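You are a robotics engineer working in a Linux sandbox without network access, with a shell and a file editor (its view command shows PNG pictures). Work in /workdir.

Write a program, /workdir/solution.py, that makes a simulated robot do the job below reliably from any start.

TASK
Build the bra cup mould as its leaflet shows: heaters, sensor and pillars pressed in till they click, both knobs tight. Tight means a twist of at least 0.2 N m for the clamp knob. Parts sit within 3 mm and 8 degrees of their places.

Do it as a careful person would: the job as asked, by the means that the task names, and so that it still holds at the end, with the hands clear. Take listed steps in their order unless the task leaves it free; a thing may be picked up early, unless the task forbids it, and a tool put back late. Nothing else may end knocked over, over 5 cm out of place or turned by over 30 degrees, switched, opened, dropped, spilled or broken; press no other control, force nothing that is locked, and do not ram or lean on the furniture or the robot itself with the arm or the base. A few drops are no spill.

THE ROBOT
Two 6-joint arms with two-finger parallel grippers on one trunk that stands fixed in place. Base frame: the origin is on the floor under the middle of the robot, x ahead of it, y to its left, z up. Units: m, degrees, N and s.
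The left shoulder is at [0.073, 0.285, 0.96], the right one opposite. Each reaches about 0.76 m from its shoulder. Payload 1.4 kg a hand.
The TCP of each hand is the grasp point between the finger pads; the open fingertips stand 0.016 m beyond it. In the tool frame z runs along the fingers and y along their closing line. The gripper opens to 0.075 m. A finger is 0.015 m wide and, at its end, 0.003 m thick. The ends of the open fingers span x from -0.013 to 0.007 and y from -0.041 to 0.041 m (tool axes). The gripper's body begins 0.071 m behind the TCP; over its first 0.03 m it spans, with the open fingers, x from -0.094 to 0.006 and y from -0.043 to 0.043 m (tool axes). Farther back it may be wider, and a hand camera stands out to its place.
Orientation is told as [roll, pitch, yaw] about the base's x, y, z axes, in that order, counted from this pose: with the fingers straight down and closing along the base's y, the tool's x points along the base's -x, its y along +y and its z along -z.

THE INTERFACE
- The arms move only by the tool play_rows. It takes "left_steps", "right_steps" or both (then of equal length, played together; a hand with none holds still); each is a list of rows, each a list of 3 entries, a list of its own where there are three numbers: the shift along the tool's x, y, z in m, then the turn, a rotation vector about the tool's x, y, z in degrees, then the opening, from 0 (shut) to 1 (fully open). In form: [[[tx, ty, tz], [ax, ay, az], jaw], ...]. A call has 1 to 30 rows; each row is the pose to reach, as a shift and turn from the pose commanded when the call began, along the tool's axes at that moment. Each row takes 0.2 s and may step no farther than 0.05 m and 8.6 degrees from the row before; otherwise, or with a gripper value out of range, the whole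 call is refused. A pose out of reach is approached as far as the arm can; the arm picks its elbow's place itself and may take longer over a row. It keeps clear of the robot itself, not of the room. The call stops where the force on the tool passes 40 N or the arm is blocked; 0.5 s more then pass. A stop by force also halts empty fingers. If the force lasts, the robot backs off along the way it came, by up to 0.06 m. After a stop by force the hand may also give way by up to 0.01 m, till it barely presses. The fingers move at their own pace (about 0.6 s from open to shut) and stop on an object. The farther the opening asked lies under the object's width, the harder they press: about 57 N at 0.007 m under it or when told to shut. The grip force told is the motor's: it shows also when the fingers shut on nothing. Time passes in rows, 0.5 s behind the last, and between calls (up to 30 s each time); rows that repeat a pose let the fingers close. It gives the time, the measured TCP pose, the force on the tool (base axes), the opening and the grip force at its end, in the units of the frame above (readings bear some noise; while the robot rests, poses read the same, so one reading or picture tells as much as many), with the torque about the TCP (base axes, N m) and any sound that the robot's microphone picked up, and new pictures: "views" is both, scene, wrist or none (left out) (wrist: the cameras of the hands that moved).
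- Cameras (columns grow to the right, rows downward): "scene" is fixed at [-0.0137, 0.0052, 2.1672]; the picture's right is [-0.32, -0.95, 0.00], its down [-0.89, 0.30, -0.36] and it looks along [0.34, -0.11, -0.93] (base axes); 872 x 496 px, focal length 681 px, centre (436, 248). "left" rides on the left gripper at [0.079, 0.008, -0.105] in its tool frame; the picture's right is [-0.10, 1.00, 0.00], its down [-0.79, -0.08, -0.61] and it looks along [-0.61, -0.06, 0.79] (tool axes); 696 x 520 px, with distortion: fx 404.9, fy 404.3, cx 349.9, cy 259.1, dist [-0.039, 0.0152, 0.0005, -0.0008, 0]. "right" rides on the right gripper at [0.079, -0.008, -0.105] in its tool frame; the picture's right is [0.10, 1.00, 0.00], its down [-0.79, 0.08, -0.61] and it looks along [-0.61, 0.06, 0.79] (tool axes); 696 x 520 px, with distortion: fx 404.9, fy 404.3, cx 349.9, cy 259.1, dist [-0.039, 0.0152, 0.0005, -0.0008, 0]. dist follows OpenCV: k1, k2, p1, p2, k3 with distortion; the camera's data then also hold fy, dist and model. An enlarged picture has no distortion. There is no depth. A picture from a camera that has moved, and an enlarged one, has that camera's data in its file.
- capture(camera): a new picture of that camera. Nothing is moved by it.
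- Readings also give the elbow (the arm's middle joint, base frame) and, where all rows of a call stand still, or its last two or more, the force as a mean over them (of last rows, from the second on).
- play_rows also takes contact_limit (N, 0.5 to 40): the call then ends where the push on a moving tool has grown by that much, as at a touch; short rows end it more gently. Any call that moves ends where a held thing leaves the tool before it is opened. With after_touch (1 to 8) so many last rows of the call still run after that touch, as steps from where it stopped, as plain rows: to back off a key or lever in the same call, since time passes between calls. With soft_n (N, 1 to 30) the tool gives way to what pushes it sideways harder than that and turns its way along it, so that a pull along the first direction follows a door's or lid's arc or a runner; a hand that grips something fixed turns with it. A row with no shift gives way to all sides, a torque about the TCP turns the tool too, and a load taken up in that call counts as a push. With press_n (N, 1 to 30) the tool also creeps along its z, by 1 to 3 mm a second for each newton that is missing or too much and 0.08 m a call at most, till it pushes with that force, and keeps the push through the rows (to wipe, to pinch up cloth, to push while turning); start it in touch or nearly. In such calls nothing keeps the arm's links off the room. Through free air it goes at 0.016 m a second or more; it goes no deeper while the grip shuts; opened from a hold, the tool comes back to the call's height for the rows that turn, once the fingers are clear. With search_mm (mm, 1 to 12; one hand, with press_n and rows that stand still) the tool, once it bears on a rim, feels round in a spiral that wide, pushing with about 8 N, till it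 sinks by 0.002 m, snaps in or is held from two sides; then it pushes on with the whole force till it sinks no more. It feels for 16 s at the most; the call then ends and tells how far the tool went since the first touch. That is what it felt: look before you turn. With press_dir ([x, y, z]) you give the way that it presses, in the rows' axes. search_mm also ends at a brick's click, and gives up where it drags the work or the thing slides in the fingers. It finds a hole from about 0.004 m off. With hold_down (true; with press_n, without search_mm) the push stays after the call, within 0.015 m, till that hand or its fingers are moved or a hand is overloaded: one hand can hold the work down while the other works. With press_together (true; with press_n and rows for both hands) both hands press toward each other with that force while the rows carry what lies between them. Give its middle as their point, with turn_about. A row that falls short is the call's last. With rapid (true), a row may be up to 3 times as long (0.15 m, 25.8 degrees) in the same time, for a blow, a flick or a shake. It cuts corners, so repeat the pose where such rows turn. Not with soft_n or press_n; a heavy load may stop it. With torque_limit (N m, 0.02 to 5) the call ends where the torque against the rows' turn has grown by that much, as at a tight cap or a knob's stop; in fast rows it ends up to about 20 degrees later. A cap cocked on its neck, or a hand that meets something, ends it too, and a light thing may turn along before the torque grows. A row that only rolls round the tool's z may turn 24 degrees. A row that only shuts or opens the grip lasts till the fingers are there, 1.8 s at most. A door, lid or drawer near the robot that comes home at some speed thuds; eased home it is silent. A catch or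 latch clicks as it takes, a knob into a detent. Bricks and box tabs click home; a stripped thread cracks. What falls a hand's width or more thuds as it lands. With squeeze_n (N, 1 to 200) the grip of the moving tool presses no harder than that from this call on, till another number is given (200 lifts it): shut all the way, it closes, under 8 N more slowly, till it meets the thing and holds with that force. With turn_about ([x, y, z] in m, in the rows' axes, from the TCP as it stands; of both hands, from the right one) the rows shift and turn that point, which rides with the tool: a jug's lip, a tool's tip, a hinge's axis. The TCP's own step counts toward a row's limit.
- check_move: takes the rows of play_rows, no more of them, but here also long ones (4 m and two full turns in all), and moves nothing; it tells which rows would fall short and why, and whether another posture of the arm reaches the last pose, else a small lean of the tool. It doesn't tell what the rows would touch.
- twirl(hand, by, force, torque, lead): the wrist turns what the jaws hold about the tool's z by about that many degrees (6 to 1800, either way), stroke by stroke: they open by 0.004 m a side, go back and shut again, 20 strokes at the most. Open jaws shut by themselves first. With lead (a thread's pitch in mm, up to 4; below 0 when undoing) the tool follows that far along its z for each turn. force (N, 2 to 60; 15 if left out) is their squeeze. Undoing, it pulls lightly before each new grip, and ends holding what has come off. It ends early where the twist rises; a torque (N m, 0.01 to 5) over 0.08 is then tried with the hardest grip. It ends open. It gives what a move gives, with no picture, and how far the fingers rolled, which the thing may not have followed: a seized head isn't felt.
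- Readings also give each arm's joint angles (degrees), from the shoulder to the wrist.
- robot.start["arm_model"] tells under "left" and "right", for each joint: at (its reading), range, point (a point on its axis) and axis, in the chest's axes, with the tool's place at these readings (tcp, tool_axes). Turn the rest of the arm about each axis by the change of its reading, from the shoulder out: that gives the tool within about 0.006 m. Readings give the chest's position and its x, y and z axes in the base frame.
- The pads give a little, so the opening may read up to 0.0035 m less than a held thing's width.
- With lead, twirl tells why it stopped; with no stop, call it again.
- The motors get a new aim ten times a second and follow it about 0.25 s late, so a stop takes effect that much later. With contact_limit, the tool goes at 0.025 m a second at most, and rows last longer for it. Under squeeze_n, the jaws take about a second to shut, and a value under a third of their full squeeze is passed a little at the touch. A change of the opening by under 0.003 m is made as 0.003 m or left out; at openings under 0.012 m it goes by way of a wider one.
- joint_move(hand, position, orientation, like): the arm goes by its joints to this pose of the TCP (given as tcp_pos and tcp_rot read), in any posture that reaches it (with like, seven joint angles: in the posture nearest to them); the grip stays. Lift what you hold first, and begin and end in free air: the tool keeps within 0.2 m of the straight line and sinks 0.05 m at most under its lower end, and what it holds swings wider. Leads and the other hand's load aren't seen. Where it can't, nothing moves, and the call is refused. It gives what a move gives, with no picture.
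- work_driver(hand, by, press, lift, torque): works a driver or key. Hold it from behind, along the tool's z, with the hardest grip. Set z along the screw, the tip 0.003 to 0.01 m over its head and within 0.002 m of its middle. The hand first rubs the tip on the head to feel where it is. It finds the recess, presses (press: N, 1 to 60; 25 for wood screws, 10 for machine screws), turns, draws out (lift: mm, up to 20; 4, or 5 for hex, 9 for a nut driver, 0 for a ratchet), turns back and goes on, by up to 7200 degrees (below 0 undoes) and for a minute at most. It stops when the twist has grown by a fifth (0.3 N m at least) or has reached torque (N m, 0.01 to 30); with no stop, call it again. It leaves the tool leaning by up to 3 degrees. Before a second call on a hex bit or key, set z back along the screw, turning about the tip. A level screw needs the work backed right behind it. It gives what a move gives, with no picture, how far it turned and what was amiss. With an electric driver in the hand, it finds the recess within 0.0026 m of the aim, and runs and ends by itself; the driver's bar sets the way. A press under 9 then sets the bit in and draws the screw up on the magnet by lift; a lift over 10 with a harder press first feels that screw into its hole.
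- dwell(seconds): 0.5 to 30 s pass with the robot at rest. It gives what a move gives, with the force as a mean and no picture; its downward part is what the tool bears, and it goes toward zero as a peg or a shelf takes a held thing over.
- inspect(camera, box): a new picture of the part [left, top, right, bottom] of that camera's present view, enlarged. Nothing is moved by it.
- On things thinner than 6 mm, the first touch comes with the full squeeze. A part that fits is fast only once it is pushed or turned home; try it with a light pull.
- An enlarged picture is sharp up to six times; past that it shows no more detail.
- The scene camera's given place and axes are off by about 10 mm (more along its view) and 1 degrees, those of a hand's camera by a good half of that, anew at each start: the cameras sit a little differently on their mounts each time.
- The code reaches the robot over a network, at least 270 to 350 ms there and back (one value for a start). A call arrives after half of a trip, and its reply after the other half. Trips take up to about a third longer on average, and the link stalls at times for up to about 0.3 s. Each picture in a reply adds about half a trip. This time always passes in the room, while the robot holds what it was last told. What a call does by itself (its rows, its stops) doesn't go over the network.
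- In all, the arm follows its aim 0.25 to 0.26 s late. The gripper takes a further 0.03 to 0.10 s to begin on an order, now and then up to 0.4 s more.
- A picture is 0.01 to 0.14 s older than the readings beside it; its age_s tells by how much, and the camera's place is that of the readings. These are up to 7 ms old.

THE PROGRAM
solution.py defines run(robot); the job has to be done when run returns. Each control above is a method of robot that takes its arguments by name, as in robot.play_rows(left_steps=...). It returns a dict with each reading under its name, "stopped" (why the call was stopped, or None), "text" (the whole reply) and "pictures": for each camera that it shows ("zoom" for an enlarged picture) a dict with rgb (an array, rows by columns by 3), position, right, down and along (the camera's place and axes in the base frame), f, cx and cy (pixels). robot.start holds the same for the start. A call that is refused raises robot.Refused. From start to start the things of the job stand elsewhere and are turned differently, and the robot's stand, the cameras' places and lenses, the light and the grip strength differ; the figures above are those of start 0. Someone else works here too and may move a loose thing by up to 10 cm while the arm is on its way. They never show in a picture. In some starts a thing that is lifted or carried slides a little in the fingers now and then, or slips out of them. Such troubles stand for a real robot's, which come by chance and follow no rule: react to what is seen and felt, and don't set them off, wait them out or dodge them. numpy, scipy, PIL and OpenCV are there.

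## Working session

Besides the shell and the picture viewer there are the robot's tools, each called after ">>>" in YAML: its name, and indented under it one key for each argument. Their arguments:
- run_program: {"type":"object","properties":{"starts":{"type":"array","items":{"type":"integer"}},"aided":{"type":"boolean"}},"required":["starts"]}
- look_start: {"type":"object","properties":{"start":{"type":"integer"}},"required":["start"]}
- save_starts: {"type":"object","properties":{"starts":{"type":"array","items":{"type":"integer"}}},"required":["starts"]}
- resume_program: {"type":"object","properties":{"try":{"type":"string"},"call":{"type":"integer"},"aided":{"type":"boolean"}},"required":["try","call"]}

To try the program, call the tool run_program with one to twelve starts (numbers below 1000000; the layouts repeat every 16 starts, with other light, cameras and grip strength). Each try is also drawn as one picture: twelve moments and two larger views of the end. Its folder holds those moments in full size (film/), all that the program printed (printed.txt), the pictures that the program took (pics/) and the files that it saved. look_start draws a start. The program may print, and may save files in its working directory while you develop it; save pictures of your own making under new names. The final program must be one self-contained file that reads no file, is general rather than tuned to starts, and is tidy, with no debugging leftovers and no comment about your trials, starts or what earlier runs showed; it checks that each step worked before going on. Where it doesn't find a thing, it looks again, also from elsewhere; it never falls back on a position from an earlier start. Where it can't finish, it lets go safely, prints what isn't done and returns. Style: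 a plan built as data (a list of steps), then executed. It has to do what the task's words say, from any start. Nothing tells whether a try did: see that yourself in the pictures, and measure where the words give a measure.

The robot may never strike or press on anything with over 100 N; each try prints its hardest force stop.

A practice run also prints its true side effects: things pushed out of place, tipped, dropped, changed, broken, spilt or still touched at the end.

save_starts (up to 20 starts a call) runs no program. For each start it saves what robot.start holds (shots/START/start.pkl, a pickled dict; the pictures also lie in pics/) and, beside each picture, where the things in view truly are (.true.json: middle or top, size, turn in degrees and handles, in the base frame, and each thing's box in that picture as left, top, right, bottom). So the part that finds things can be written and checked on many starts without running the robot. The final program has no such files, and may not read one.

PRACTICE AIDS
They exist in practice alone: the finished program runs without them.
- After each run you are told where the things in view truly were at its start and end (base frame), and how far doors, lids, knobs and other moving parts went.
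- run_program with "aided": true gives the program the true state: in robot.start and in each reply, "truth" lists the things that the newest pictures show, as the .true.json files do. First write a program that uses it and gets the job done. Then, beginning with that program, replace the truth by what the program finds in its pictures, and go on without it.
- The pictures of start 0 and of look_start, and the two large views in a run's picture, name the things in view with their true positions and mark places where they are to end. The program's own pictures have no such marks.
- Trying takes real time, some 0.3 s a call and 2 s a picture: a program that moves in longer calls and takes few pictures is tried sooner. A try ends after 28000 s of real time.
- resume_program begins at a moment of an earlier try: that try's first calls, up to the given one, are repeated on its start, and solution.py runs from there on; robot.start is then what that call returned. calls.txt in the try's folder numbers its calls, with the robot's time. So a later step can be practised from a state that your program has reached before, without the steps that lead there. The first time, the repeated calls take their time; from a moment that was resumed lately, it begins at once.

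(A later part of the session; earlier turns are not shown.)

>>> run_program:
  starts: [1,3,5,6,7,8,10,13]
  aided: true

```text
start 1: the program did not end by itself; ended at 2665 s after 874 calls; force stops 0; side effects: cm nut1 is still touched; picture: runs/047_start1/film.png
truly, at the start (base frame, m): die spring middle [0.42, -0.038, 0.763], turned -19.0 degrees; die spring middle [0.358, 0.065, 0.763], turned 41.0 degrees; die spring middle [0.65, -0.038, 0.763], turned 116.0 degrees; die spring middle [0.44, -0.189, 0.763], turned 126.0 degrees; cup die middle [0.443, 0.443, 0.78], turned -83.0 degrees; cup die middle [0.383, 0.288, 0.77], turned -37.0 degrees; clamp frame middle [0.605, 0.425, 0.766], turned 91.0 degrees; guide pillar middle [0.619, -0.176, 0.787], turned -97.0 degrees; guide pillar middle [0.614, -0.225, 0.787], turned -97.0 degrees; guide pillar middle [0.608, -0.275, 0.787], turned -97.0 degrees; guide pillar middle [0.602, -0.325, 0.787], turned -97.0 degrees; heater cartridge middle [0.598, -0.464, 0.748], turned 153.0 degrees; heater cartridge middle [0.409, 0.018, 0.748], turned -94.0 degrees; heater cartridge middle [0.437, -0.347, 0.748], turned 166.0 degrees; heater cartridge middle [0.482, -0.447, 0.748], turned 16.0 degrees; heat sensor middle [0.391, -0.146, 0.746], turned -62.0 degrees
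truly, at the end (base frame, m): die spring middle [0.65, -0.038, 0.763], turned 116.0 degrees; cup die middle [0.54, 0.079, 0.778], turned -112.0 degrees; cup die middle [0.541, -0.049, 0.779], turned 125.0 degrees; clamp frame middle [0.542, 0.014, 0.822], turned 90.0 degrees; guide pillar middle [0.619, -0.176, 0.787], turned -97.0 degrees; guide pillar middle [0.614, -0.225, 0.787], turned -97.0 degrees; guide pillar middle [0.608, -0.275, 0.787], turned -97.0 degrees; guide pillar middle [0.602, -0.325, 0.787], turned -97.0 degrees; heater cartridge middle [0.474, -0.049, 0.764], turned -123.0 degrees; heater cartridge middle [0.474, 0.079, 0.764], turned 9.0 degrees; heat sensor middle [0.51, 0.015, 0.764], turned -167.0 degrees; clamp knob middle [0.387, -0.241, 0.747], turned -79.0 degrees; clamp knob middle [0.602, 0.015, 0.818], turned 87.0 degrees; mould bolster middle [0.54, 0.015, 0.784], turned -90.0 degrees; cup mould leaflet middle [0.793, 0.011, 0.873], turned -89.0 degrees; parts block middle [0.573, -0.271, 0.751], turned -97.0 degrees
fit pillar 1 of 4: the pillar is not where it was
fit pillar 1 of 4: the pillar is not where it was
fit pillar 1 of 4: the pillar is not where it was
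fit pillar 1 of 4: the pillar is not where it was
fit pillar 1 of 4: no grasp takes the pillar to its place
fit pillar 1 of 4: no grasp takes a pillar to its place
fit pillar 1 of 4: no grasp takes a pillar to its place
FAILED fit pillar 1 of 4
fit spring 1 of 4: the spring is not in its seat
fit spring 1 of 4: the spring is not in its seat
fit spring 1 of 4: the spring is not in its seat
fit spring 1 of 4: no grasp takes the spring to its place
fit spring 1 of 4: the spring does not get to its place
fit spring 1 of 4: the spring does not get to its place
fit spring 1 of 4: the spring does not get to its place
FAILED fit spring 1 of 4
WATCHDOG

start 3: the program ran to its end; ended at 2863 s after 1086 calls; force stops 0; side effects: none; picture: runs/047_start3/film.png
truly, at the start (base frame, m): die spring middle [0.426, -0.501, 0.763], turned 33.0 degrees; die spring middle [0.356, -0.33, 0.763], turned 55.0 degrees; die spring middle [0.696, -0.52, 0.763], turned -4.0 degrees; die spring middle [0.383, -0.251, 0.763], turned 96.0 degrees; cup die middle [0.327, 0.232, 0.78], turned -92.0 degrees; cup die middle [0.323, 0.092, 0.78], turned -92.0 degrees; clamp frame middle [0.591, 0.331, 0.766], turned -21.0 degrees; guide pillar middle [0.58, -0.285, 0.787], turned -90.0 degrees; guide pillar middle [0.58, -0.335, 0.787], turned -90.0 degrees; guide pillar middle [0.58, -0.385, 0.787], turned -90.0 degrees; guide pillar middle [0.58, -0.435, 0.787], turned -90.0 degrees; heater cartridge middle [0.443, -0.435, 0.748], turned -171.0 degrees; heater cartridge middle [0.373, -0.077, 0.748], turned 149.0 degrees; heater cartridge middle [0.733, -0.447, 0.748], turned 133.0 degrees; heater cartridge middle [0.675, -0.323, 0.748], turned 5.0 degrees;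 heat sensor middle [0.325, -0.458, 0.746], turned 55.0 degrees
truly, at the end (base frame, m): die spring middle [0.553, 0.037, 0.785], turned 151.0 degrees; die spring middle [0.383, 0.012, 0.75], turned -71.0 degrees; die spring middle [0.518, -0.244, 0.765], turned 67.0 degrees; die spring middle [0.403, 0.068, 0.763], turned 90.0 degrees; cup die middle [0.49, -0.021, 0.778], turned -49.0 degrees; cup die middle [0.49, -0.149, 0.778], turned -151.0 degrees; clamp frame middle [0.489, -0.084, 0.828], turned -91.0 degrees; guide pillar middle [0.552, 0.037, 0.788], turned 1.0 degrees; guide pillar middle [0.581, -0.328, 0.787], turned -89.0 degrees; guide pillar middle [0.587, -0.372, 0.787], turned -76.0 degrees; guide pillar middle [0.589, -0.423, 0.787], turned -87.0 degrees; heater cartridge middle [0.424, -0.021, 0.764], turned 85.0 degrees; heater cartridge middle [0.424, -0.149, 0.764], turned 169.0 degrees; heat sensor middle [0.46, -0.085, 0.764], turned -165.0 degrees; clamp knob middle [0.548, -0.09, 0.831], turned 114.0 degrees; mould bolster middle [0.49, -0.085, 0.784], turned -90.0 degrees
fetch the parts that lie out of the way: the fingers missed the heater
fit heater 3 of 4: the heater is not where it was
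fit pillar 2 of 4: the pillar is not where it was
fit pillar 2 of 4: the pillar is not where it was
fit pillar 2 of 4: the pillar is not where it was
fit pillar 2 of 4: no grasp takes a pillar to its place
fit pillar 2 of 4: no grasp takes a pillar to its place
fit pillar 2 of 4: no grasp takes a pillar to its place
fit pillar 2 of 4: no grasp takes a pillar to its place
FAILED fit pillar 2 of 4
fit spring 2 of 4: the spring is not in its seat
fit spring 2 of 4: the spring is not in its seat
fit spring 2 of 4: the spring is not in its seat
fit spring 2 of 4: the spring is not in its seat
fit spring 2 of 4: the spring is not in its seat
fit spring 2 of 4: the spring is not where it was
fit spring 2 of 4: the spring is not in its seat
FAILED fit spring 2 of 4
fit frame 1 of 1: the frame is not in its seat
fit frame 1 of 1: the frame is not in its seat
fit frame 1 of 1: the frame is not in its seat
fit frame 1 of 1: the frame is not in its seat
fit knob 1 of 2: the knob is not in its seat
TOO MANY

start 5: the program did not end by itself; ended at 2629 s after 1062 calls; force stops 0; side effects: cm nut0 is still touched; picture: runs/047_start5/film.png
truly, at the start (base frame, m): die spring middle [0.351, -0.407, 0.763], turned 136.0 degrees; die spring middle [0.598, -0.678, 0.763], turned 114.0 degrees; die spring middle [0.369, -0.175, 0.763], turned 51.0 degrees; die spring middle [0.371, -0.499, 0.763], turned -9.0 degrees; cup die middle [0.311, 0.242, 0.77], turned 72.0 degrees; cup die middle [0.3, 0.021, 0.771], turned -23.0 degrees; clamp frame middle [0.572, 0.223, 0.765], turned 83.0 degrees; guide pillar middle [0.542, -0.405, 0.787], turned -89.0 degrees; guide pillar middle [0.542, -0.455, 0.787], turned -89.0 degrees; guide pillar middle [0.542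, -0.505, 0.787], turned -89.0 degrees; guide pillar middle [0.543, -0.555, 0.787], turned -89.0 degrees; heater cartridge middle [0.409, -0.531, 0.748], turned 5.0 degrees; heater cartridge middle [0.342, -0.455, 0.748], turned 108.0 degrees; heater cartridge middle [0.333, -0.254, 0.748], turned -146.0 degrees; heater cartridge middle [0.304, -0.322, 0.748], turned -135.0 degrees; heat sensor middle [0.38, -0.64, 0.746], turned 4.0 degrees
truly, at the end (base frame, m): die spring middle [0.382, -0.033, 0.75], turned -97.0 degrees; die spring middle [0.553, -0.063, 0.785], turned 116.0 degrees; cup die middle [0.49, -0.249, 0.778], turned -22.0 degrees; cup die middle [0.49, -0.121, 0.778], turned -118.0 degrees; clamp frame middle [0.489, -0.185, 0.821], turned 90.0 degrees; guide pillar middle [0.552, -0.063, 0.788], turned -45.0 degrees; guide pillar middle [0.541, -0.456, 0.787], turned -90.0 degrees; guide pillar middle [0.544, -0.5, 0.788], turned -88.0 degrees; guide pillar middle [0.552, -0.307, 0.788], turned 75.0 degrees; heater cartridge middle [0.424, -0.121, 0.764], turned 51.0 degrees; heater cartridge middle [0.424, -0.249, 0.764], turned 61.0 degrees; heater cartridge middle [0.556, -0.121, 0.764], turned 28.0 degrees; clamp knob middle [0.552, -0.185, 0.824], turned 15.0 degrees; clamp knob middle [0.459, -0.726, 0.747], turned -91.0 degrees; mould bolster middle [0.49, -0.185, 0.784], turned -90.0 degrees; cup mould leaflet middle [0.727, -0.188, 0.873], turned -84.0 degrees
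fit sensor 1 of 1: the sensor does not find its seat
fit pillar 2 of 4: the pillar is not where it was
fit pillar 2 of 4: the pillar is not where it was
fit pillar 3 of 4: no grasp takes a pillar to its place
fit pillar 3 of 4: no grasp takes a pillar to its place
fit pillar 3 of 4: no grasp takes a pillar to its place
fit pillar 3 of 4: no grasp takes a pillar to its place
fit pillar 3 of 4: no grasp takes a pillar to its place
fit pillar 3 of 4: no grasp takes a pillar to its place
fit pillar 3 of 4: no grasp takes a pillar to its place
FAILED fit pillar 3 of 4
fit spring 3 of 4: the spring is not in its seat
fit spring 3 of 4: the spring is not in its seat
fit spring 3 of 4: the spring is not in its seat
fit spring 3 of 4: the spring is not in its seat
fit spring 3 of 4: the spring can not be brought to its place as it is held
fit spring 3 of 4: the spring is not in its seat
fit spring 3 of 4: the spring is not in its seat
FAILED fit spring 3 of 4
fit frame 1 of 1: the right arm was stopped: stopped in row 5 (right hand): the arm was blocked; the commanded pose is now the measured one
fit frame 1 of 1: the right arm was stopped: stopped in row 3 (right hand): the arm was blocked; the commanded pose is now the measured one
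fit frame 1 of 1: the right arm was stopped: stopped in row 3 (right hand): the arm was blocked; the commanded pose is now the measured one
WATCHDOG

start 6: the program ran to its end; ended at 2478 s after 941 calls; force stops 0; side effects: none; picture: runs/047_start6/film.png
truly, at the start (base frame, m): die spring middle [0.336, -0.289, 0.763], turned 168.0 degrees; die spring middle [0.269, -0.31, 0.763], turned -16.0 degrees; die spring middle [0.282, 0.018, 0.763], turned 12.0 degrees; die spring middle [0.483, -0.552, 0.763], turned 78.0 degrees; cup die middle [0.324, 0.423, 0.77], turned 8.0 degrees; cup die middle [0.324, 0.188, 0.78], turned -83.0 degrees; clamp frame middle [0.566, 0.376, 0.766], turned -17.0 degrees; guide pillar middle [0.495, -0.238, 0.787], turned -97.0 degrees; guide pillar middle [0.489, -0.288, 0.787], turned -97.0 degrees; guide pillar middle [0.482, -0.337, 0.787], turned -97.0 degrees; guide pillar middle [0.476, -0.387, 0.787], turned -97.0 degrees; heater cartridge middle [0.241, -0.254, 0.748], turned 41.0 degrees; heater cartridge middle [0.648, -0.284, 0.748], turned 3.0 degrees; heater cartridge middle [0.283, -0.047, 0.748], turned -167.0 degrees; heater cartridge middle [0.315, -0.108, 0.748], turned 149.0 degrees; heat sensor middle [0.588, -0.283, 0.746], turned -47.0 degrees
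truly, at the end (base frame, m): die spring middle [0.34, 0.117, 0.75], turned -118.0 degrees; die spring middle [0.322, 0.081, 0.75], turned -108.0 degrees; die spring middle [0.307, 0.023, 0.75], turned 63.0 degrees; die spring middle [0.364, 0.069, 0.785], turned -92.0 degrees; cup die middle [0.44, -0.099, 0.779], turned -74.0 degrees; cup die middle [0.442, 0.029, 0.78], turned -59.0 degrees; clamp frame middle [0.442, -0.034, 0.823], turned -90.0 degrees; guide pillar middle [0.495, -0.238, 0.787], turned -97.0 degrees; guide pillar middle [0.489, -0.288, 0.787], turned -97.0 degrees; guide pillar middle [0.488, -0.335, 0.788], turned -95.0 degrees; guide pillar middle [0.476, -0.387, 0.787], turned -98.0 degrees; heater cartridge middle [0.374, 0.029, 0.764], turned 97.0 degrees; heater cartridge middle [0.374, -0.099, 0.764], turned 6.0 degrees; clamp knob middle [0.27, 0.066, 0.747], turned 177.0 degrees; clamp knob middle [0.502, -0.035, 0.818], turned -145.0 degrees; mould bolster middle [0.44, -0.035, 0.784], turned -90.0 degrees
fit heater 2 of 4: the heater is not where it was
fit pillar 1 of 4: the pillar is not where it was
fit pillar 1 of 4: the pillar is not where it was
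fit pillar 1 of 4: the pillar is not where it was
fit pillar 1 of 4: the pillar is not where it was
fit pillar 1 of 4: the pillar is not where it was
fit pillar 1 of 4: the pillar is not where it was
fit pillar 1 of 4: the pillar is not where it was
FAILED fit pillar 1 of 4
fit spring 2 of 4: the spring is not in its seat
fit spring 2 of 4: the spring is not in its seat
fit spring 2 of 4: the spring is not in its seat
fit spring 2 of 4: the spring is not in its seat
fit spring 2 of 4: the spring is not in its seat
fit spring 2 of 4: the right arm does not reach
fit spring 2 of 4: the spring is not in its seat
FAILED fit spring 2 of 4
fit frame 1 of 1: the frame is not in its seat
fit knob 1 of 2: the fingers have lost the knob
fit knob 1 of 2: the fingers have lost the knob
fit knob 1 of 2: no hand has room to turn the knob
fit knob 1 of 2: no hand has room to turn the knob
fit knob 1 of 2: no hand has room to turn the knob
TOO MANY

start 7: the program did not end by itself; ended at 2744 s after 964 calls; force stops 0; side effects: cm nut0 is still touched; picture: runs/047_start7/film.png
truly, at the start (base frame, m): die spring middle [0.313, 0.048, 0.763], turned 141.0 degrees; die spring middle [0.405, -0.295, 0.763], turned 14.0 degrees; die spring middle [0.284, -0.163, 0.763], turned -179.0 degrees; die spring middle [0.645, -0.401, 0.763], turned -31.0 degrees; cup die middle [0.3, 0.312, 0.78], turned -91.0 degrees; cup die middle [0.298, 0.172, 0.78], turned -91.0 degrees; clamp frame middle [0.508, 0.321, 0.766], turned -3.0 degrees; guide pillar middle [0.53, -0.285, 0.787], turned -90.0 degrees; guide pillar middle [0.53, -0.335, 0.787], turned -90.0 degrees; guide pillar middle [0.53, -0.385, 0.787], turned -90.0 degrees; guide pillar middle [0.53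, -0.435, 0.787], turned -90.0 degrees; heater cartridge middle [0.239, -0.182, 0.748], turned -175.0 degrees; heater cartridge middle [0.315, -0.239, 0.748], turned -28.0 degrees; heater cartridge middle [0.551, -0.144, 0.748], turned -16.0 degrees; heater cartridge middle [0.32, -0.394, 0.748], turned 114.0 degrees; heat sensor middle [0.599, -0.486, 0.746], turned -145.0 degrees
truly, at the end (base frame, m): die spring middle [0.503, 0.038, 0.785], turned -24.0 degrees; die spring middle [0.378, -0.205, 0.785], turned -40.0 degrees; die spring middle [0.323, -0.244, 0.75], turned -36.0 degrees; cup die middle [0.44, -0.021, 0.778], turned -97.0 degrees; cup die middle [0.44, -0.149, 0.778], turned -120.0 degrees; clamp frame middle [0.439, -0.085, 0.822], turned -91.0 degrees; guide pillar middle [0.502, 0.037, 0.788], turned -44.0 degrees; guide pillar middle [0.378, 0.037, 0.788], turned -44.0 degrees; guide pillar middle [0.524, -0.385, 0.788], turned -90.0 degrees; guide pillar middle [0.53, -0.435, 0.787], turned -90.0 degrees; heater cartridge middle [0.374, -0.021, 0.764], turned 42.0 degrees; heater cartridge middle [0.387, 0.206, 0.758], turned -28.0 degrees; clamp knob middle [0.502, -0.085, 0.825], turned 122.0 degrees; clamp knob middle [0.367, -0.686, 0.747], turned -20.0 degrees; mould bolster middle [0.44, -0.085, 0.784], turned -90.0 degrees; cup mould leaflet middle [0.678, -0.127, 0.873], turned -90.0 degrees
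fit heater 2 of 4: the heater can not be brought to its place as it is held
fit heater 3 of 4: the left arm finds no free way
fit heater 3 of 4: the left arm finds no free way
fit heater 3 of 4: the left arm finds no free way
fit heater 3 of 4: the left arm finds no free way
fit heater 3 of 4: the left arm finds no free way
fit heater 3 of 4: the heater does not find its seat
fit heater 3 of 4: the right arm was stopped: out of reach
FAILED fit heater 3 of 4
fit pillar 2 of 4: the pillar is not where it was
fit pillar 2 of 4: the pillar is not where it was
fit pillar 2 of 4: the pillar is not where it was
fit pillar 3 of 4: no grasp takes a pillar to its place
fit pillar 3 of 4: no grasp takes a pillar to its place
fit pillar 3 of 4: no grasp takes a pillar to its place
fit pillar 3 of 4: no grasp takes a pillar to its place
fit pillar 3 of 4: no grasp takes a pillar to its place
fit pillar 3 of 4: no grasp takes a pillar to its place
fit pillar 3 of 4: no grasp takes a pillar to its place
FAILED fit pillar 3 of 4
fit spring 3 of 4: the spring is not in its seat
fit spring 4 of 4: the spring is not in its seat
WATCHDOG

start 8: the program ran to its end; ended at 1886 s after 650 calls; force stops 0; side effects: none; picture: runs/047_start8/film.png
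truly, at the start (base frame, m): die spring middle [0.658, -0.437, 0.763], turned -73.0 degrees; die spring middle [0.329, 0.086, 0.763], turned 64.0 degrees; die spring middle [0.345, -0.052, 0.763], turned -165.0 degrees; die spring middle [0.378, -0.414, 0.763], turned 5.0 degrees; cup die middle [0.295, 0.561, 0.77], turned -159.0 degrees; cup die middle [0.334, 0.222, 0.77], turned 6.0 degrees; clamp frame middle [0.533, 0.364, 0.766], turned -90.0 degrees; guide pillar middle [0.58, -0.135, 0.787], turned -90.0 degrees; guide pillar middle [0.58, -0.185, 0.787], turned -90.0 degrees; guide pillar middle [0.58, -0.235, 0.787], turned -90.0 degrees; guide pillar middle [0.58, -0.285, 0.787], turned -90.0 degrees; heater cartridge middle [0.697, -0.195, 0.748], turned -139.0 degrees; heater cartridge middle [0.62, -0.139, 0.748], turned -8.0 degrees; heater cartridge middle [0.365, -0.352, 0.748], turned 175.0 degrees; heater cartridge middle [0.43, -0.124, 0.748], turned -159.0 degrees; heat sensor middle [0.417, -0.182, 0.746], turned -110.0 degrees
truly, at the end (base frame, m): die spring middle [0.658, -0.437, 0.763], turned -73.0 degrees; die spring middle [0.522, 0.194, 0.772], turned -106.0 degrees; die spring middle [0.618, 0.183, 0.75], turned 80.0 degrees; die spring middle [0.378, -0.414, 0.763], turned 5.0 degrees; cup die middle [0.489, 0.129, 0.778], turned 80.0 degrees; cup die middle [0.49, 0.001, 0.778], turned 30.0 degrees; clamp frame middle [0.533, 0.364, 0.766], turned -90.0 degrees; guide pillar middle [0.58, -0.135, 0.787], turned -90.0 degrees; guide pillar middle [0.58, -0.185, 0.787], turned -90.0 degrees; guide pillar middle [0.58, -0.235, 0.787], turned -90.0 degrees; guide pillar middle [0.58, -0.285, 0.787], turned -90.0 degrees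; heater cartridge middle [0.424, 0.129, 0.764], turned -4.0 degrees; heater cartridge middle [0.556, 0.129, 0.764], turned 10.0 degrees; heat sensor middle [0.46, 0.065, 0.764], turned -14.0 degrees; clamp knob middle [0.301, -0.048, 0.747], turned 111.0 degrees; clamp knob middle [0.372, 0.148, 0.747], turned 79.0 degrees
fetch the parts that lie out of the way: the pillar is not where it was
fetch the parts that lie out of the way: the right arm was stopped: stopped in row 20 (right hand): the held thing left the tool; the commanded pose is now the measured one
fetch the parts that lie out of the way: the pillar is not where it was
fetch the parts that lie out of the way: the heater is not where it was
fit heater 4 of 4: no grasp takes a heater to its place
fit heater 4 of 4: no grasp takes a heater to its place
fit heater 4 of 4: no grasp takes a heater to its place
fit heater 4 of 4: no grasp takes a heater to its place
fit heater 4 of 4: no grasp takes a heater to its place
fit heater 4 of 4: no grasp takes a heater to its place
fit heater 4 of 4: no grasp takes a heater to its place
FAILED fit heater 4 of 4
fit pillar 1 of 4: the fingers missed the pillar
fit pillar 1 of 4: the pillar is not where it was
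fit pillar 1 of 4: the pillar is not where it was
fit pillar 1 of 4: the pillar is not where it was
fit pillar 1 of 4: no grasp takes a pillar to its place
fit pillar 1 of 4: no grasp takes a pillar to its place
fit pillar 1 of 4: no grasp takes a pillar to its place
FAILED fit pillar 1 of 4
fit spring 1 of 4: the spring is not in its seat
fit spring 1 of 4: the spring is not in its seat
fit spring 1 of 4: the spring is not in its seat
TOO MANY

start 10: the program did not end by itself; ended at 2307 s after 821 calls; force stops 0; side effects: none; picture: runs/047_start10/film.png
truly, at the start (base frame, m): die spring middle [0.641, -0.46, 0.763], turned 113.0 degrees; die spring middle [0.272, -0.397, 0.763], turned 110.0 degrees; die spring middle [0.279, -0.195, 0.763], turned 133.0 degrees; die spring middle [0.316, -0.355, 0.763], turned 108.0 degrees; cup die middle [0.323, 0.36, 0.77], turned 60.0 degrees; cup die middle [0.266, -0.027, 0.768], turned -106.0 degrees; clamp frame middle [0.486, 0.26, 0.766], turned -86.0 degrees; guide pillar middle [0.499, -0.272, 0.787], turned -83.0 degrees; guide pillar middle [0.505, -0.322, 0.787], turned -83.0 degrees; guide pillar middle [0.511, -0.372, 0.787], turned -83.0 degrees; guide pillar middle [0.516, -0.421, 0.787], turned -83.0 degrees; heater cartridge middle [0.404, -0.386, 0.748], turned -175.0 degrees; heater cartridge middle [0.364, -0.285, 0.748], turned -48.0 degrees; heater cartridge middle [0.249, -0.13, 0.748], turned -156.0 degrees; heater cartridge middle [0.606, -0.381, 0.748], turned 12.0 degrees; heat sensor middle [0.584, -0.552, 0.746], turned 101.0 degrees
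truly, at the end (base frame, m): die spring middle [0.38, -0.203, 0.785], turned -161.0 degrees; die spring middle [0.503, 0.037, 0.785], turned 112.0 degrees; cup die middle [0.44, -0.148, 0.778], turned -77.0 degrees; cup die middle [0.44, -0.02, 0.778], turned -98.0 degrees; clamp frame middle [0.439, -0.085, 0.822], turned -91.0 degrees; guide pillar middle [0.502, 0.037, 0.788], turned 1.0 degrees; guide pillar middle [0.378, 0.037, 0.788], turned -33.0 degrees; guide pillar middle [0.516, -0.349, 0.787], turned -87.0 degrees; guide pillar middle [0.52, -0.395, 0.788], turned -91.0 degrees; heater cartridge middle [0.374, -0.021, 0.764], turned -17.0 degrees; heater cartridge middle [0.374, -0.149, 0.764], turned -165.0 degrees; clamp knob middle [0.276, -0.252, 0.747], turned -75.0 degrees; clamp knob middle [0.502, -0.085, 0.822], turned -36.0 degrees; mould bolster middle [0.44, -0.085, 0.784], turned -90.0 degrees; cup mould leaflet middle [0.667, -0.125, 0.873], turned -90.0 degrees; parts block middle [0.48, -0.349, 0.751], turned -89.0 degrees
fit heater 4 of 4: the heater does not find its seat
fit pillar 2 of 4: the pillar is not where it was
fit pillar 2 of 4: the pillar is not where it was
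fit pillar 2 of 4: the pillar is not where it was
fit pillar 3 of 4: the rack can not be shifted out of the way
fit pillar 3 of 4: the rack can not be shifted out of the way
fit pillar 3 of 4: the rack can not be shifted out of the way
fit pillar 3 of 4: the rack can not be shifted out of the way
fit pillar 3 of 4: the rack can not be shifted out of the way
fit pillar 3 of 4: the rack can not be shifted out of the way
fit pillar 3 of 4: the rack can not be shifted out of the way
FAILED fit pillar 3 of 4
fit spring 4 of 4: the spring is not in its seat
fit frame 1 of 1: the left arm was stopped: stopped in row 4 (left hand): the held thing left the tool; the commanded pose is now the measured one
WATCHDOG

start 13: the program ran to its end; ended at 2753 s after 1088 calls; force stops 0; side effects: none; picture: runs/047_start13/film.png
truly, at the start (base frame, m): die spring middle [0.342, -0.397, 0.763], turned -179.0 degrees; die spring middle [0.613, -0.398, 0.763], turned 108.0 degrees; die spring middle [0.263, -0.427, 0.763], turned -54.0 degrees; die spring middle [0.378, -0.316, 0.763], turned 125.0 degrees; cup die middle [0.254, 0.343, 0.771], turned 87.0 degrees; cup die middle [0.267, 0.024, 0.768], turned -114.0 degrees; clamp frame middle [0.474, 0.259, 0.766], turned -94.0 degrees; guide pillar middle [0.524, -0.282, 0.787], turned -90.0 degrees; guide pillar middle [0.524, -0.332, 0.787], turned -90.0 degrees; guide pillar middle [0.524, -0.382, 0.787], turned -90.0 degrees; guide pillar middle [0.525, -0.432, 0.787], turned -90.0 degrees; heater cartridge middle [0.343, -0.444, 0.748], turned -104.0 degrees; heater cartridge middle [0.309, -0.107, 0.748], turned -39.0 degrees; heater cartridge middle [0.51, -0.56, 0.748], turned 134.0 degrees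; heater cartridge middle [0.324, -0.243, 0.748], turned 158.0 degrees; heat sensor middle [0.676, -0.402, 0.746], turned -30.0 degrees
truly, at the end (base frame, m): die spring middle [0.426, 0.049, 0.75], turned 101.0 degrees; die spring middle [0.524, 0.024, 0.785], turned -173.0 degrees; die spring middle [0.359, -0.07, 0.75], turned -78.0 degrees; die spring middle [0.383, 0.047, 0.763], turned -11.0 degrees; cup die middle [0.466, -0.037, 0.778], turned -44.0 degrees; cup die middle [0.472, -0.165, 0.778], turned -48.0 degrees; clamp frame middle [0.474, 0.259, 0.766], turned -94.0 degrees; guide pillar middle [0.525, 0.024, 0.788], turned -41.0 degrees; guide pillar middle [0.497, -0.556, 0.788], turned -105.0 degrees; guide pillar middle [0.488, -0.595, 0.791], turned -130.0 degrees; guide pillar middle [0.47, -0.658, 0.791], turned -110.0 degrees; heater cartridge middle [0.4, -0.04, 0.764], turned 140.0 degrees; heater cartridge middle [0.532, -0.033, 0.764], turned 48.0 degrees; heater cartridge middle [0.406, -0.168, 0.764], turned -76.0 degrees; heater cartridge middle [0.538, -0.161, 0.764], turned 128.0 degrees; heat sensor middle [0.439, -0.102, 0.764], turned 59.0 degrees
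fit heater 1 of 4: the fingers missed the heater
fit heater 4 of 4: the plate is not where it was
fit heater 4 of 4: the heater is not home
fit sensor 1 of 1: the hand does not get to the sensor
fit sensor 1 of 1: the hand does not get to the sensor
fit sensor 1 of 1: the sensor is not where it was
fit pillar 2 of 4: the pillar is not where it was
fit pillar 2 of 4: the pillar is not where it was
fit pillar 2 of 4: the pillar is not where it was
fit pillar 2 of 4: the die does not stay still in the hand
fit pillar 2 of 4: the fingers missed the pillar
fit pillar 2 of 4: the pillar is not where it was
fit pillar 2 of 4: no grasp takes a pillar to its place
FAILED fit pillar 2 of 4
fit die 2 of 2: the die is not where it was
fit die 2 of 2: the fingers missed the die
fit die 2 of 2: the fingers missed the die
fit spring 3 of 4: the spring is not in its seat
fit spring 3 of 4: the spring is not in its seat
fit spring 3 of 4: the spring is not in its seat
fit spring 3 of 4: the spring is not in its seat
fit spring 3 of 4: the spring is not in its seat
TOO MANY
```

```bash
cd /workdir; cat dev/lg.sh; cat dev/sum.py dev/tr.py; for s in 1 6; do echo == $s; grep -n "^STEP" runs/047_start$s/log.txt | cut -c1-100 | head -30; done
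```

```text
#!/bin/bash
# compact log: dev/lg.sh RUN
grep -v '^   #' /workdir/runs/$1/log.txt | sed 's/np.float64//g; s/np.int64//g; s/array//g; s/[][(),]//g; s/  */ /g; s/\. / /g; s/\.$//' | sed "s/'//g" | cut -c1-${2:-150}
"""one line per carry: dev/sum.py RUN [from] [to]"""
import sys,re
L=open(f'/workdir/runs/{sys.argv[1]}/log.txt').read().split('\n'); a,b=(int(v) for v in (sys.argv[2:4] or (0,99999)))
out='';n=0;pk=[]
def nums(l): return [float(v) for v in re.findall(r'-?\d+\.?\d*',l)]
def flush():
    global out,pk
    if pk: out+=f' pecks {pk[-1][0]:.0f}'; pk=[]
for l in L:
    if l.startswith('   #'): n=int(l.split()[0][1:]); continue
    if not a<=n<=b: continue
    w=l.split()
    if not w: continue
    if w[0]=='peck': pk.append(nums(l)); continue
    flush()
    if w[0]=='seize': out+=f'\n#{n} {w[1]} {w[2][0]} tilt{w[-1]}'
    elif w[0]=='held': v=nums(l); out+=f' H{v[0]}'+(f'({max(map(abs,v[2:5])):.0f}mm,{max(map(abs,v[5:8])):.0f}d)' if max(map(abs,v[2:8]))>2.5 else '')
    elif w[0]=='host' and out and 'put' not in out.split('\n')[-1]: v=nums(l); out+=f' h{v[0]}'+(f'({max(map(abs,v[2:5])):.0f}mm)' if max(map(abs,v[2:5]))>3 else '')
    elif w[0]=='press': out+=f' p{w[1]}'
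    elif w[0]=='put': out+=f' put{w[3]} {" ".join(w[5:])}'
    elif w[0] in('pressed','sits','drag','stray','locate'): out+=' | '+re.sub(r'[][ ]+',' ',l)[:34]
    elif w[0]=='TROUBLE': out+=f' !!{n} '+l.split(' : ')[1].split('@')[0].replace('the commanded pose is now the measured one','')[-45:]
flush(); print(out)
"""dev/tr.py RUN k [before] [after]: the log round the k-th trouble (all troubles listed without k)"""
import sys,re
L=open(f'/workdir/runs/{sys.argv[1]}/log.txt').read().split('\n')
ix=[i for i,l in enumerate(L) if l.startswith('TROUBLE')]
def c(l):
    l=re.sub(r'np\.\w+|array|[][(),\']','',l); l=l.replace('; the commanded pose is now the measured one','').replace('play_rows ','').replace('{camera: ','').replace('}','')
    return re.sub(r' +',' ',l).replace('. ',' ')[:int(sys.argv[5]) if len(sys.argv)>5 else 170]
if len(sys.argv)<3:
    for k,i in enumerate(ix): print(k,c(L[i])[8:60],'@',L[i].split('@')[-1][-50:])
else:
    i=ix[int(sys.argv[2])]; b=int(sys.argv[3]) if len(sys.argv)>3 else 12; a=int(sys.argv[4]) if len(sys.argv)>4 else 0
    last=''
    for l in L[i-b:i+a+1]:
        if l.startswith('plan') and last.startswith('plan'): continue
        print(c(l)); last=l
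== 1
1:STEP find the plate 0 cpu 1 wall 0 MB 101 101
71:STEP find the parts 50 cpu 12 wall 214 MB 197 208
163:STEP fetch the parts that lie out of the way 121 cpu 75 wall 758 MB 250 258
165:STEP fit heater 1 of 4 121 cpu 77 wall 760 MB 250 258
229:STEP fit heater 2 of 4 162 cpu 84 wall 990 MB 244 346
297:STEP fit heater 3 of 4 205 cpu 90 wall 1229 MB 217 346
358:STEP fit heater 4 of 4 244 cpu 96 wall 1427 MB 251 346
436:STEP fit sensor 1 of 1 294 cpu 102 wall 1675 MB 217 349
493:STEP fit pillar 1 of 4 330 cpu 107 wall 1824 MB 217 349
646:STEP fit die 1 of 2 413 cpu 225 wall 2383 MB 217 349
699:STEP fit die 2 of 2 442 cpu 233 wall 2527 MB 217 349
737:STEP fit spring 1 of 4 464 cpu 238 wall 2632 MB 217 349
1122:STEP fit frame 1 of 1 742 cpu 399 wall 4072 MB 233 579
1162:STEP fit knob 1 of 2 767 cpu 402 wall 4181 MB 233 579
== 6
1:STEP find the plate 0 cpu 1 wall 0 MB 101 101
70:STEP find the parts 49 cpu 13 wall 216 MB 198 204
193:STEP fetch the parts that lie out of the way 152 cpu 88 wall 936 MB 239 265
195:STEP fit heater 1 of 4 152 cpu 90 wall 938 MB 239 265
257:STEP fit heater 2 of 4 192 cpu 98 wall 1141 MB 265 358
333:STEP fit heater 3 of 4 240 cpu 115 wall 1414 MB 223 358
393:STEP fit heater 4 of 4 279 cpu 128 wall 1627 MB 223 411
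468:STEP fit sensor 1 of 1 326 cpu 141 wall 1868 MB 272 411
544:STEP fit pillar 1 of 4 374 cpu 147 wall 2078 MB 236 411
746:STEP fit die 1 of 2 493 cpu 228 wall 2664 MB 239 411
783:STEP fit die 2 of 2 514 cpu 232 wall 2744 MB 239 411
819:STEP fit spring 1 of 4 535 cpu 239 wall 2845 MB 239 411
856:STEP fit spring 2 of 4 554 cpu 241 wall 2917 MB 239 411
1258:STEP fit frame 1 of 1 805 cpu 283 wall 3909 MB 240 411
1324:STEP fit knob 1 of 2 843 cpu 289 wall 4063 MB 240 411
```

```bash
cd /workdir; grep -h "recheck pillar" runs/047_start*/log.txt | cut -c1-120 | head -50; python3 dev/sum.py 047_start6 | head -60 | cut -c1-200
```

```text
recheck pillar 0.0 0.0 99 0.21 [ 0.4  0.  -0.4 -0.1 -0.1  0. ]
recheck pillar 0.34 0.33 112 1.0 [16.8  5.7 -0.  -0.  -0.  -0.9]
recheck pillar 0.22 0.2 96 1.0 [  44.2   82.1   -0.     0.     0.  -120.2]
recheck pillar 0.33 0.34 81 1.0 [  2.8  75.8  -0.2  -0.   -0.  179.9]
recheck pillar 0.38 0.38 102 1.0 [2.1 2.2 0.  0.  0.  0. ]
recheck pillar 0.47 0.47 20 nan [-18.9  42.8   0.    0.   -0.   10.3]
recheck pillar 0.0 0.0 100 0.23 [-0.  -0.2  0.1 -0.1 -0.1  0. ]
recheck pillar 0.49 0.42 68 1.0 [ 93.1 -51.3   0.    0.   -0.  114.2]
recheck pillar 0.0 0.0 99 0.19 [ 0.7 -0.6 -0.2 -0.5 -0.3  0. ]
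recheck pillar 0.22 0.2 112 0.5 [ 4.2  0.3  0.2 -0.  -0.   4.4]
recheck pillar 0.33 0.33 114 1.0 [  89.3    3.     0.1    0.     0.  -179.1]
recheck pillar 0.27 0.26 81 1.0 [ -0.8 -12.   -0.    0.   -0.   -0.1]
recheck pillar 0.48 0.46 46 0.96 [ -27.2  107.7   -0.2   -0.     0.1 -148.2]
recheck pillar 0.0 0.0 102 0.25 [-0.2  0.   0.4  0.1  0.  -0. ]
recheck pillar 0.43 0.43 80 1.0 [-0.3 20.1 -0.  -0.   0.   0.2]
recheck pillar 0.7 0.7 50 nan [ -4.1  79.3   0.2  -0.    0.  154.6]
recheck pillar 0.79 0.79 33 0.54 [-0.1  0.1  0.7 -0.  -0.  -0. ]
recheck pillar 0.66 0.66 99 0.6 [ 0.6 -0.5 -0.4  0.1 -0.1  0. ]
recheck pillar 0.0 0.0 97 0.22 [ 0.7 -0.  -0.4  0.3 -0.2  0. ]
recheck pillar 0.28 0.29 106 1.0 [-47.1  54.   -0.    0.   -0.   91.5]
recheck pillar 0.34 0.33 116 1.0 [10.4 14.  -0.2 -0.   0.1  0.9]
recheck pillar 0.44 0.44 60 1.0 [ 42.4  -5.1  -0.    0.   -0.  -12. ]
recheck pillar 0.0 0.0 82 0.3 [-0.2  0.4 -0.9 -0.   0.  -0. ]
recheck pillar 0.75 0.75 33 1.0 [ 0.   0.1  0.5 -0.  -0.  -0. ]
recheck pillar 0.0 0.0 100 0.3 [ 0.4 -0.9 -1.  -0.1  0.  -0. ]
recheck pillar 0.57 0.57 4 nan [ -12.4 -111.    -0.     0.    -0.  -162.5]
recheck pillar 1.0 1.0 38 0.62 [ 0.  -0.   0.2  0.  -0.   0. ]
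recheck pillar 0.84 0.84 35 0.52 [ 0.1 -0.1 -0.3  0.   0.   0. ]
recheck pillar 0.85 0.83 35 1.0 [ 0.  -0.  -0.4  0.   0.  -0. ]
recheck pillar 0.84 0.84 35 0.46 [ 0. -0.  0. -0. -0.  0.]
recheck pillar 0.83 0.83 35 0.42 [-0.   0.  -0.2 -0.  -0.   0. ]
recheck pillar 0.0 0.0 97 0.3 [ 0.1  0.5 -0.9 -0.  -0.2  0. ]
recheck pillar 0.38 0.38 112 1.0 [  84.1   -7.     0.2   -0.    -0.  -178.4]
recheck pillar 0.29 0.27 116 1.0 [ 35.9  54.3  -0.2   0.2   0.2 -83.9]
recheck pillar 0.61 0.58 80 1.0 [  4.7 -77.1   0.5  -0.    0.1 164.7]
recheck pillar 0.0 0.0 38 0.33 [-0.1  0.  -0.1 -0.  -0.   0. ]
recheck pillar 0.31 0.33 110 0.86 [ 4.1  2.2 -0.1 -0.   0.   0.9]
recheck pillar 0.59 0.59 81 1.0 [  28.8  113.4   -0.5    0.     0.1 -179.5]
recheck pillar 0.0 0.0 102 0.2 [ 0.8 -0.3 -0.7 -0.   0.   0. ]
recheck pillar 0.31 0.31 112 1.0 [  22.5  -80.8    0.6   -0.     0.2 -179.9]
recheck pillar 0.24 0.25 100 0.8 [ 30.   13.2  -0.1   0.    0.  -13.3]
recheck pillar 0.37 0.37 116 1.0 [ -3.8 -31.3  -0.1   0.   -0.    0.1]
recheck pillar 0.5 0.48 85 1.0 [-39.6 -53.4   0.2  -0.   -0.  158.1]
recheck pillar 0.38 0.4 106 1.0 [19.9 13.2 -0.4 -0.1  0.  38.3]
recheck pillar 0.29 0.23 125 1.0 [-0.8  2.3 -5.  -1.1  0.  -1.1]
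recheck pillar 0.38 0.33 91 1.0 [-0.5 -0.3  0.  -0.  -0.  -0.2]
recheck pillar 0.34 0.34 111 1.0 [-81.2 -21.9   0.   -0.   -0.  179.9]
recheck pillar 0.33 0.33 112 1.0 [   2.1 -105.8   -0.1   -0.     0.1  162.5]
recheck pillar 0.23 0.2 56 0.91 [  28.9  -59.    -0.     0.    -0.  -167.6]
recheck pillar 0.26 0.27 87 0.94 [ 1.4  0.7  0.1  0.   0.  -0.7]

#160 heater r tilt25 H0.63 put0.9 
#177 heater l tilt53 h0.91 H0.87 pecks 0 p18 p24 put0.4 snap !!196 the heater is not where it was 
#209 heater r tilt25 H0.78 put0.0 
#224 heater r tilt34 h0.82 H0.8 pecks 0 p18 p24 p28 put-0.0 snap
#247 heater r tilt15 put1.2 
#263 heater r tilt53 h0.96(3mm) H1.0 pecks 0 p18 p24 put-1.6 snap
#286 heater r tilt39 put0.5 
#300 heater r tilt53 h0.88 H1.0 pecks 3 h0.9 H1.0 pecks 4 p18 p24 p28 put-1.2 snap
#335 sensor r tilt16 put1.9 
#348 sensor r tilt53 h0.8 H0.66(3mm,5d) pecks 3 h0.8 H0.75(4mm,2d) pecks 4 p18 p24 put1.2 snap !!379 the pillar is not where it was  !!389 the pillar is not where it was  !!403 the pillar is not where
#501 die l tilt11 h0.74 H0.81(3mm,13d) pecks 0 put-1.8  | sits die 0.97 181 -0.3 0.5 -2.1 0.
#521 die l tilt19 h0.7 H0.66(7mm,8d) pecks 0 put-0.8  | sits die 0.82 209 -0.5 0.4 -1.2 0.
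#541 spring l tilt15 h0.7 H0.96(1mm,3d) pecks 0 put4.7  | sits spring 0.48214285714285715
#563 spring r tilt15 h0.55 H0.84(2mm,10d) h0.56 H0.79 pecks 0 put7.2  | sits spring 0.30357142857142855 | sits spring 0.35714285714285715 | sits spring 0.2857142857142857 | sits spring 0.25 !!586 the 
#599 spring l tilt15 h0.58 H0.71 pecks 0 put3.7  | sits spring 0.0 | sits spring 0.0 | sits spring 0.0 | sits spring 0.0 !!618 the spring is not in its seat 
#630 spring l tilt15 h0.55 H0.91(4mm,6d) pecks 0 put5.2  | sits spring 0.0 | sits spring 0.0 | sits spring 0.0 | sits spring 0.0 !!649 the spring is not in its seat 
#673 spring r tilt0 h0.6 H0.82(1mm,4d) pecks 0 put2.5  | sits spring 0.0 | sits spring 0.0 | sits spring 0.0 | sits spring 0.0 !!693 the spring is not in its seat 
#709 spring l tilt15 h0.56 H0.74(2mm,4d) pecks 0 put6.0  | sits spring 0.0 | sits spring 0.0 | sits spring 0.0 | sits spring 0.0 !!728 the spring is not in its seat 
#775 spring r tilt15 h0.67 H0.96(5mm,7d) h0.72 H0.77 pecks 0 put5.5  !!790 the right arm does not reach  | sits spring 0.08928571428571429 | sits spring 0.30357142857142855 | sits spring 0.19642857142
#814 frame l tilt20 h0.0 H0.54 pecks 1 put11.0  | sits frame 0.89 431 -2.6 1.5 6.8 1 | sits frame 0.88 408 -1.6 1.9 5.9 1 | sits frame 0.89 448 -0.4 1.2 3.9 2 | sits frame 0.94 451 -1.5 0.6 4.1 1 !!83
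#851 knob r tilt20 h0.49 H0.7(3mm,1d) pecks 2 put-3.2  | sits knob 0.97 122 2.4 0. -7.2 1.2 !!918 the fingers have lost the knob  | sits knob 0.23 130 1.8 1.6 3.5 0.5 | sits knob 0.58 93 1.6 0.8 -1.3 
```

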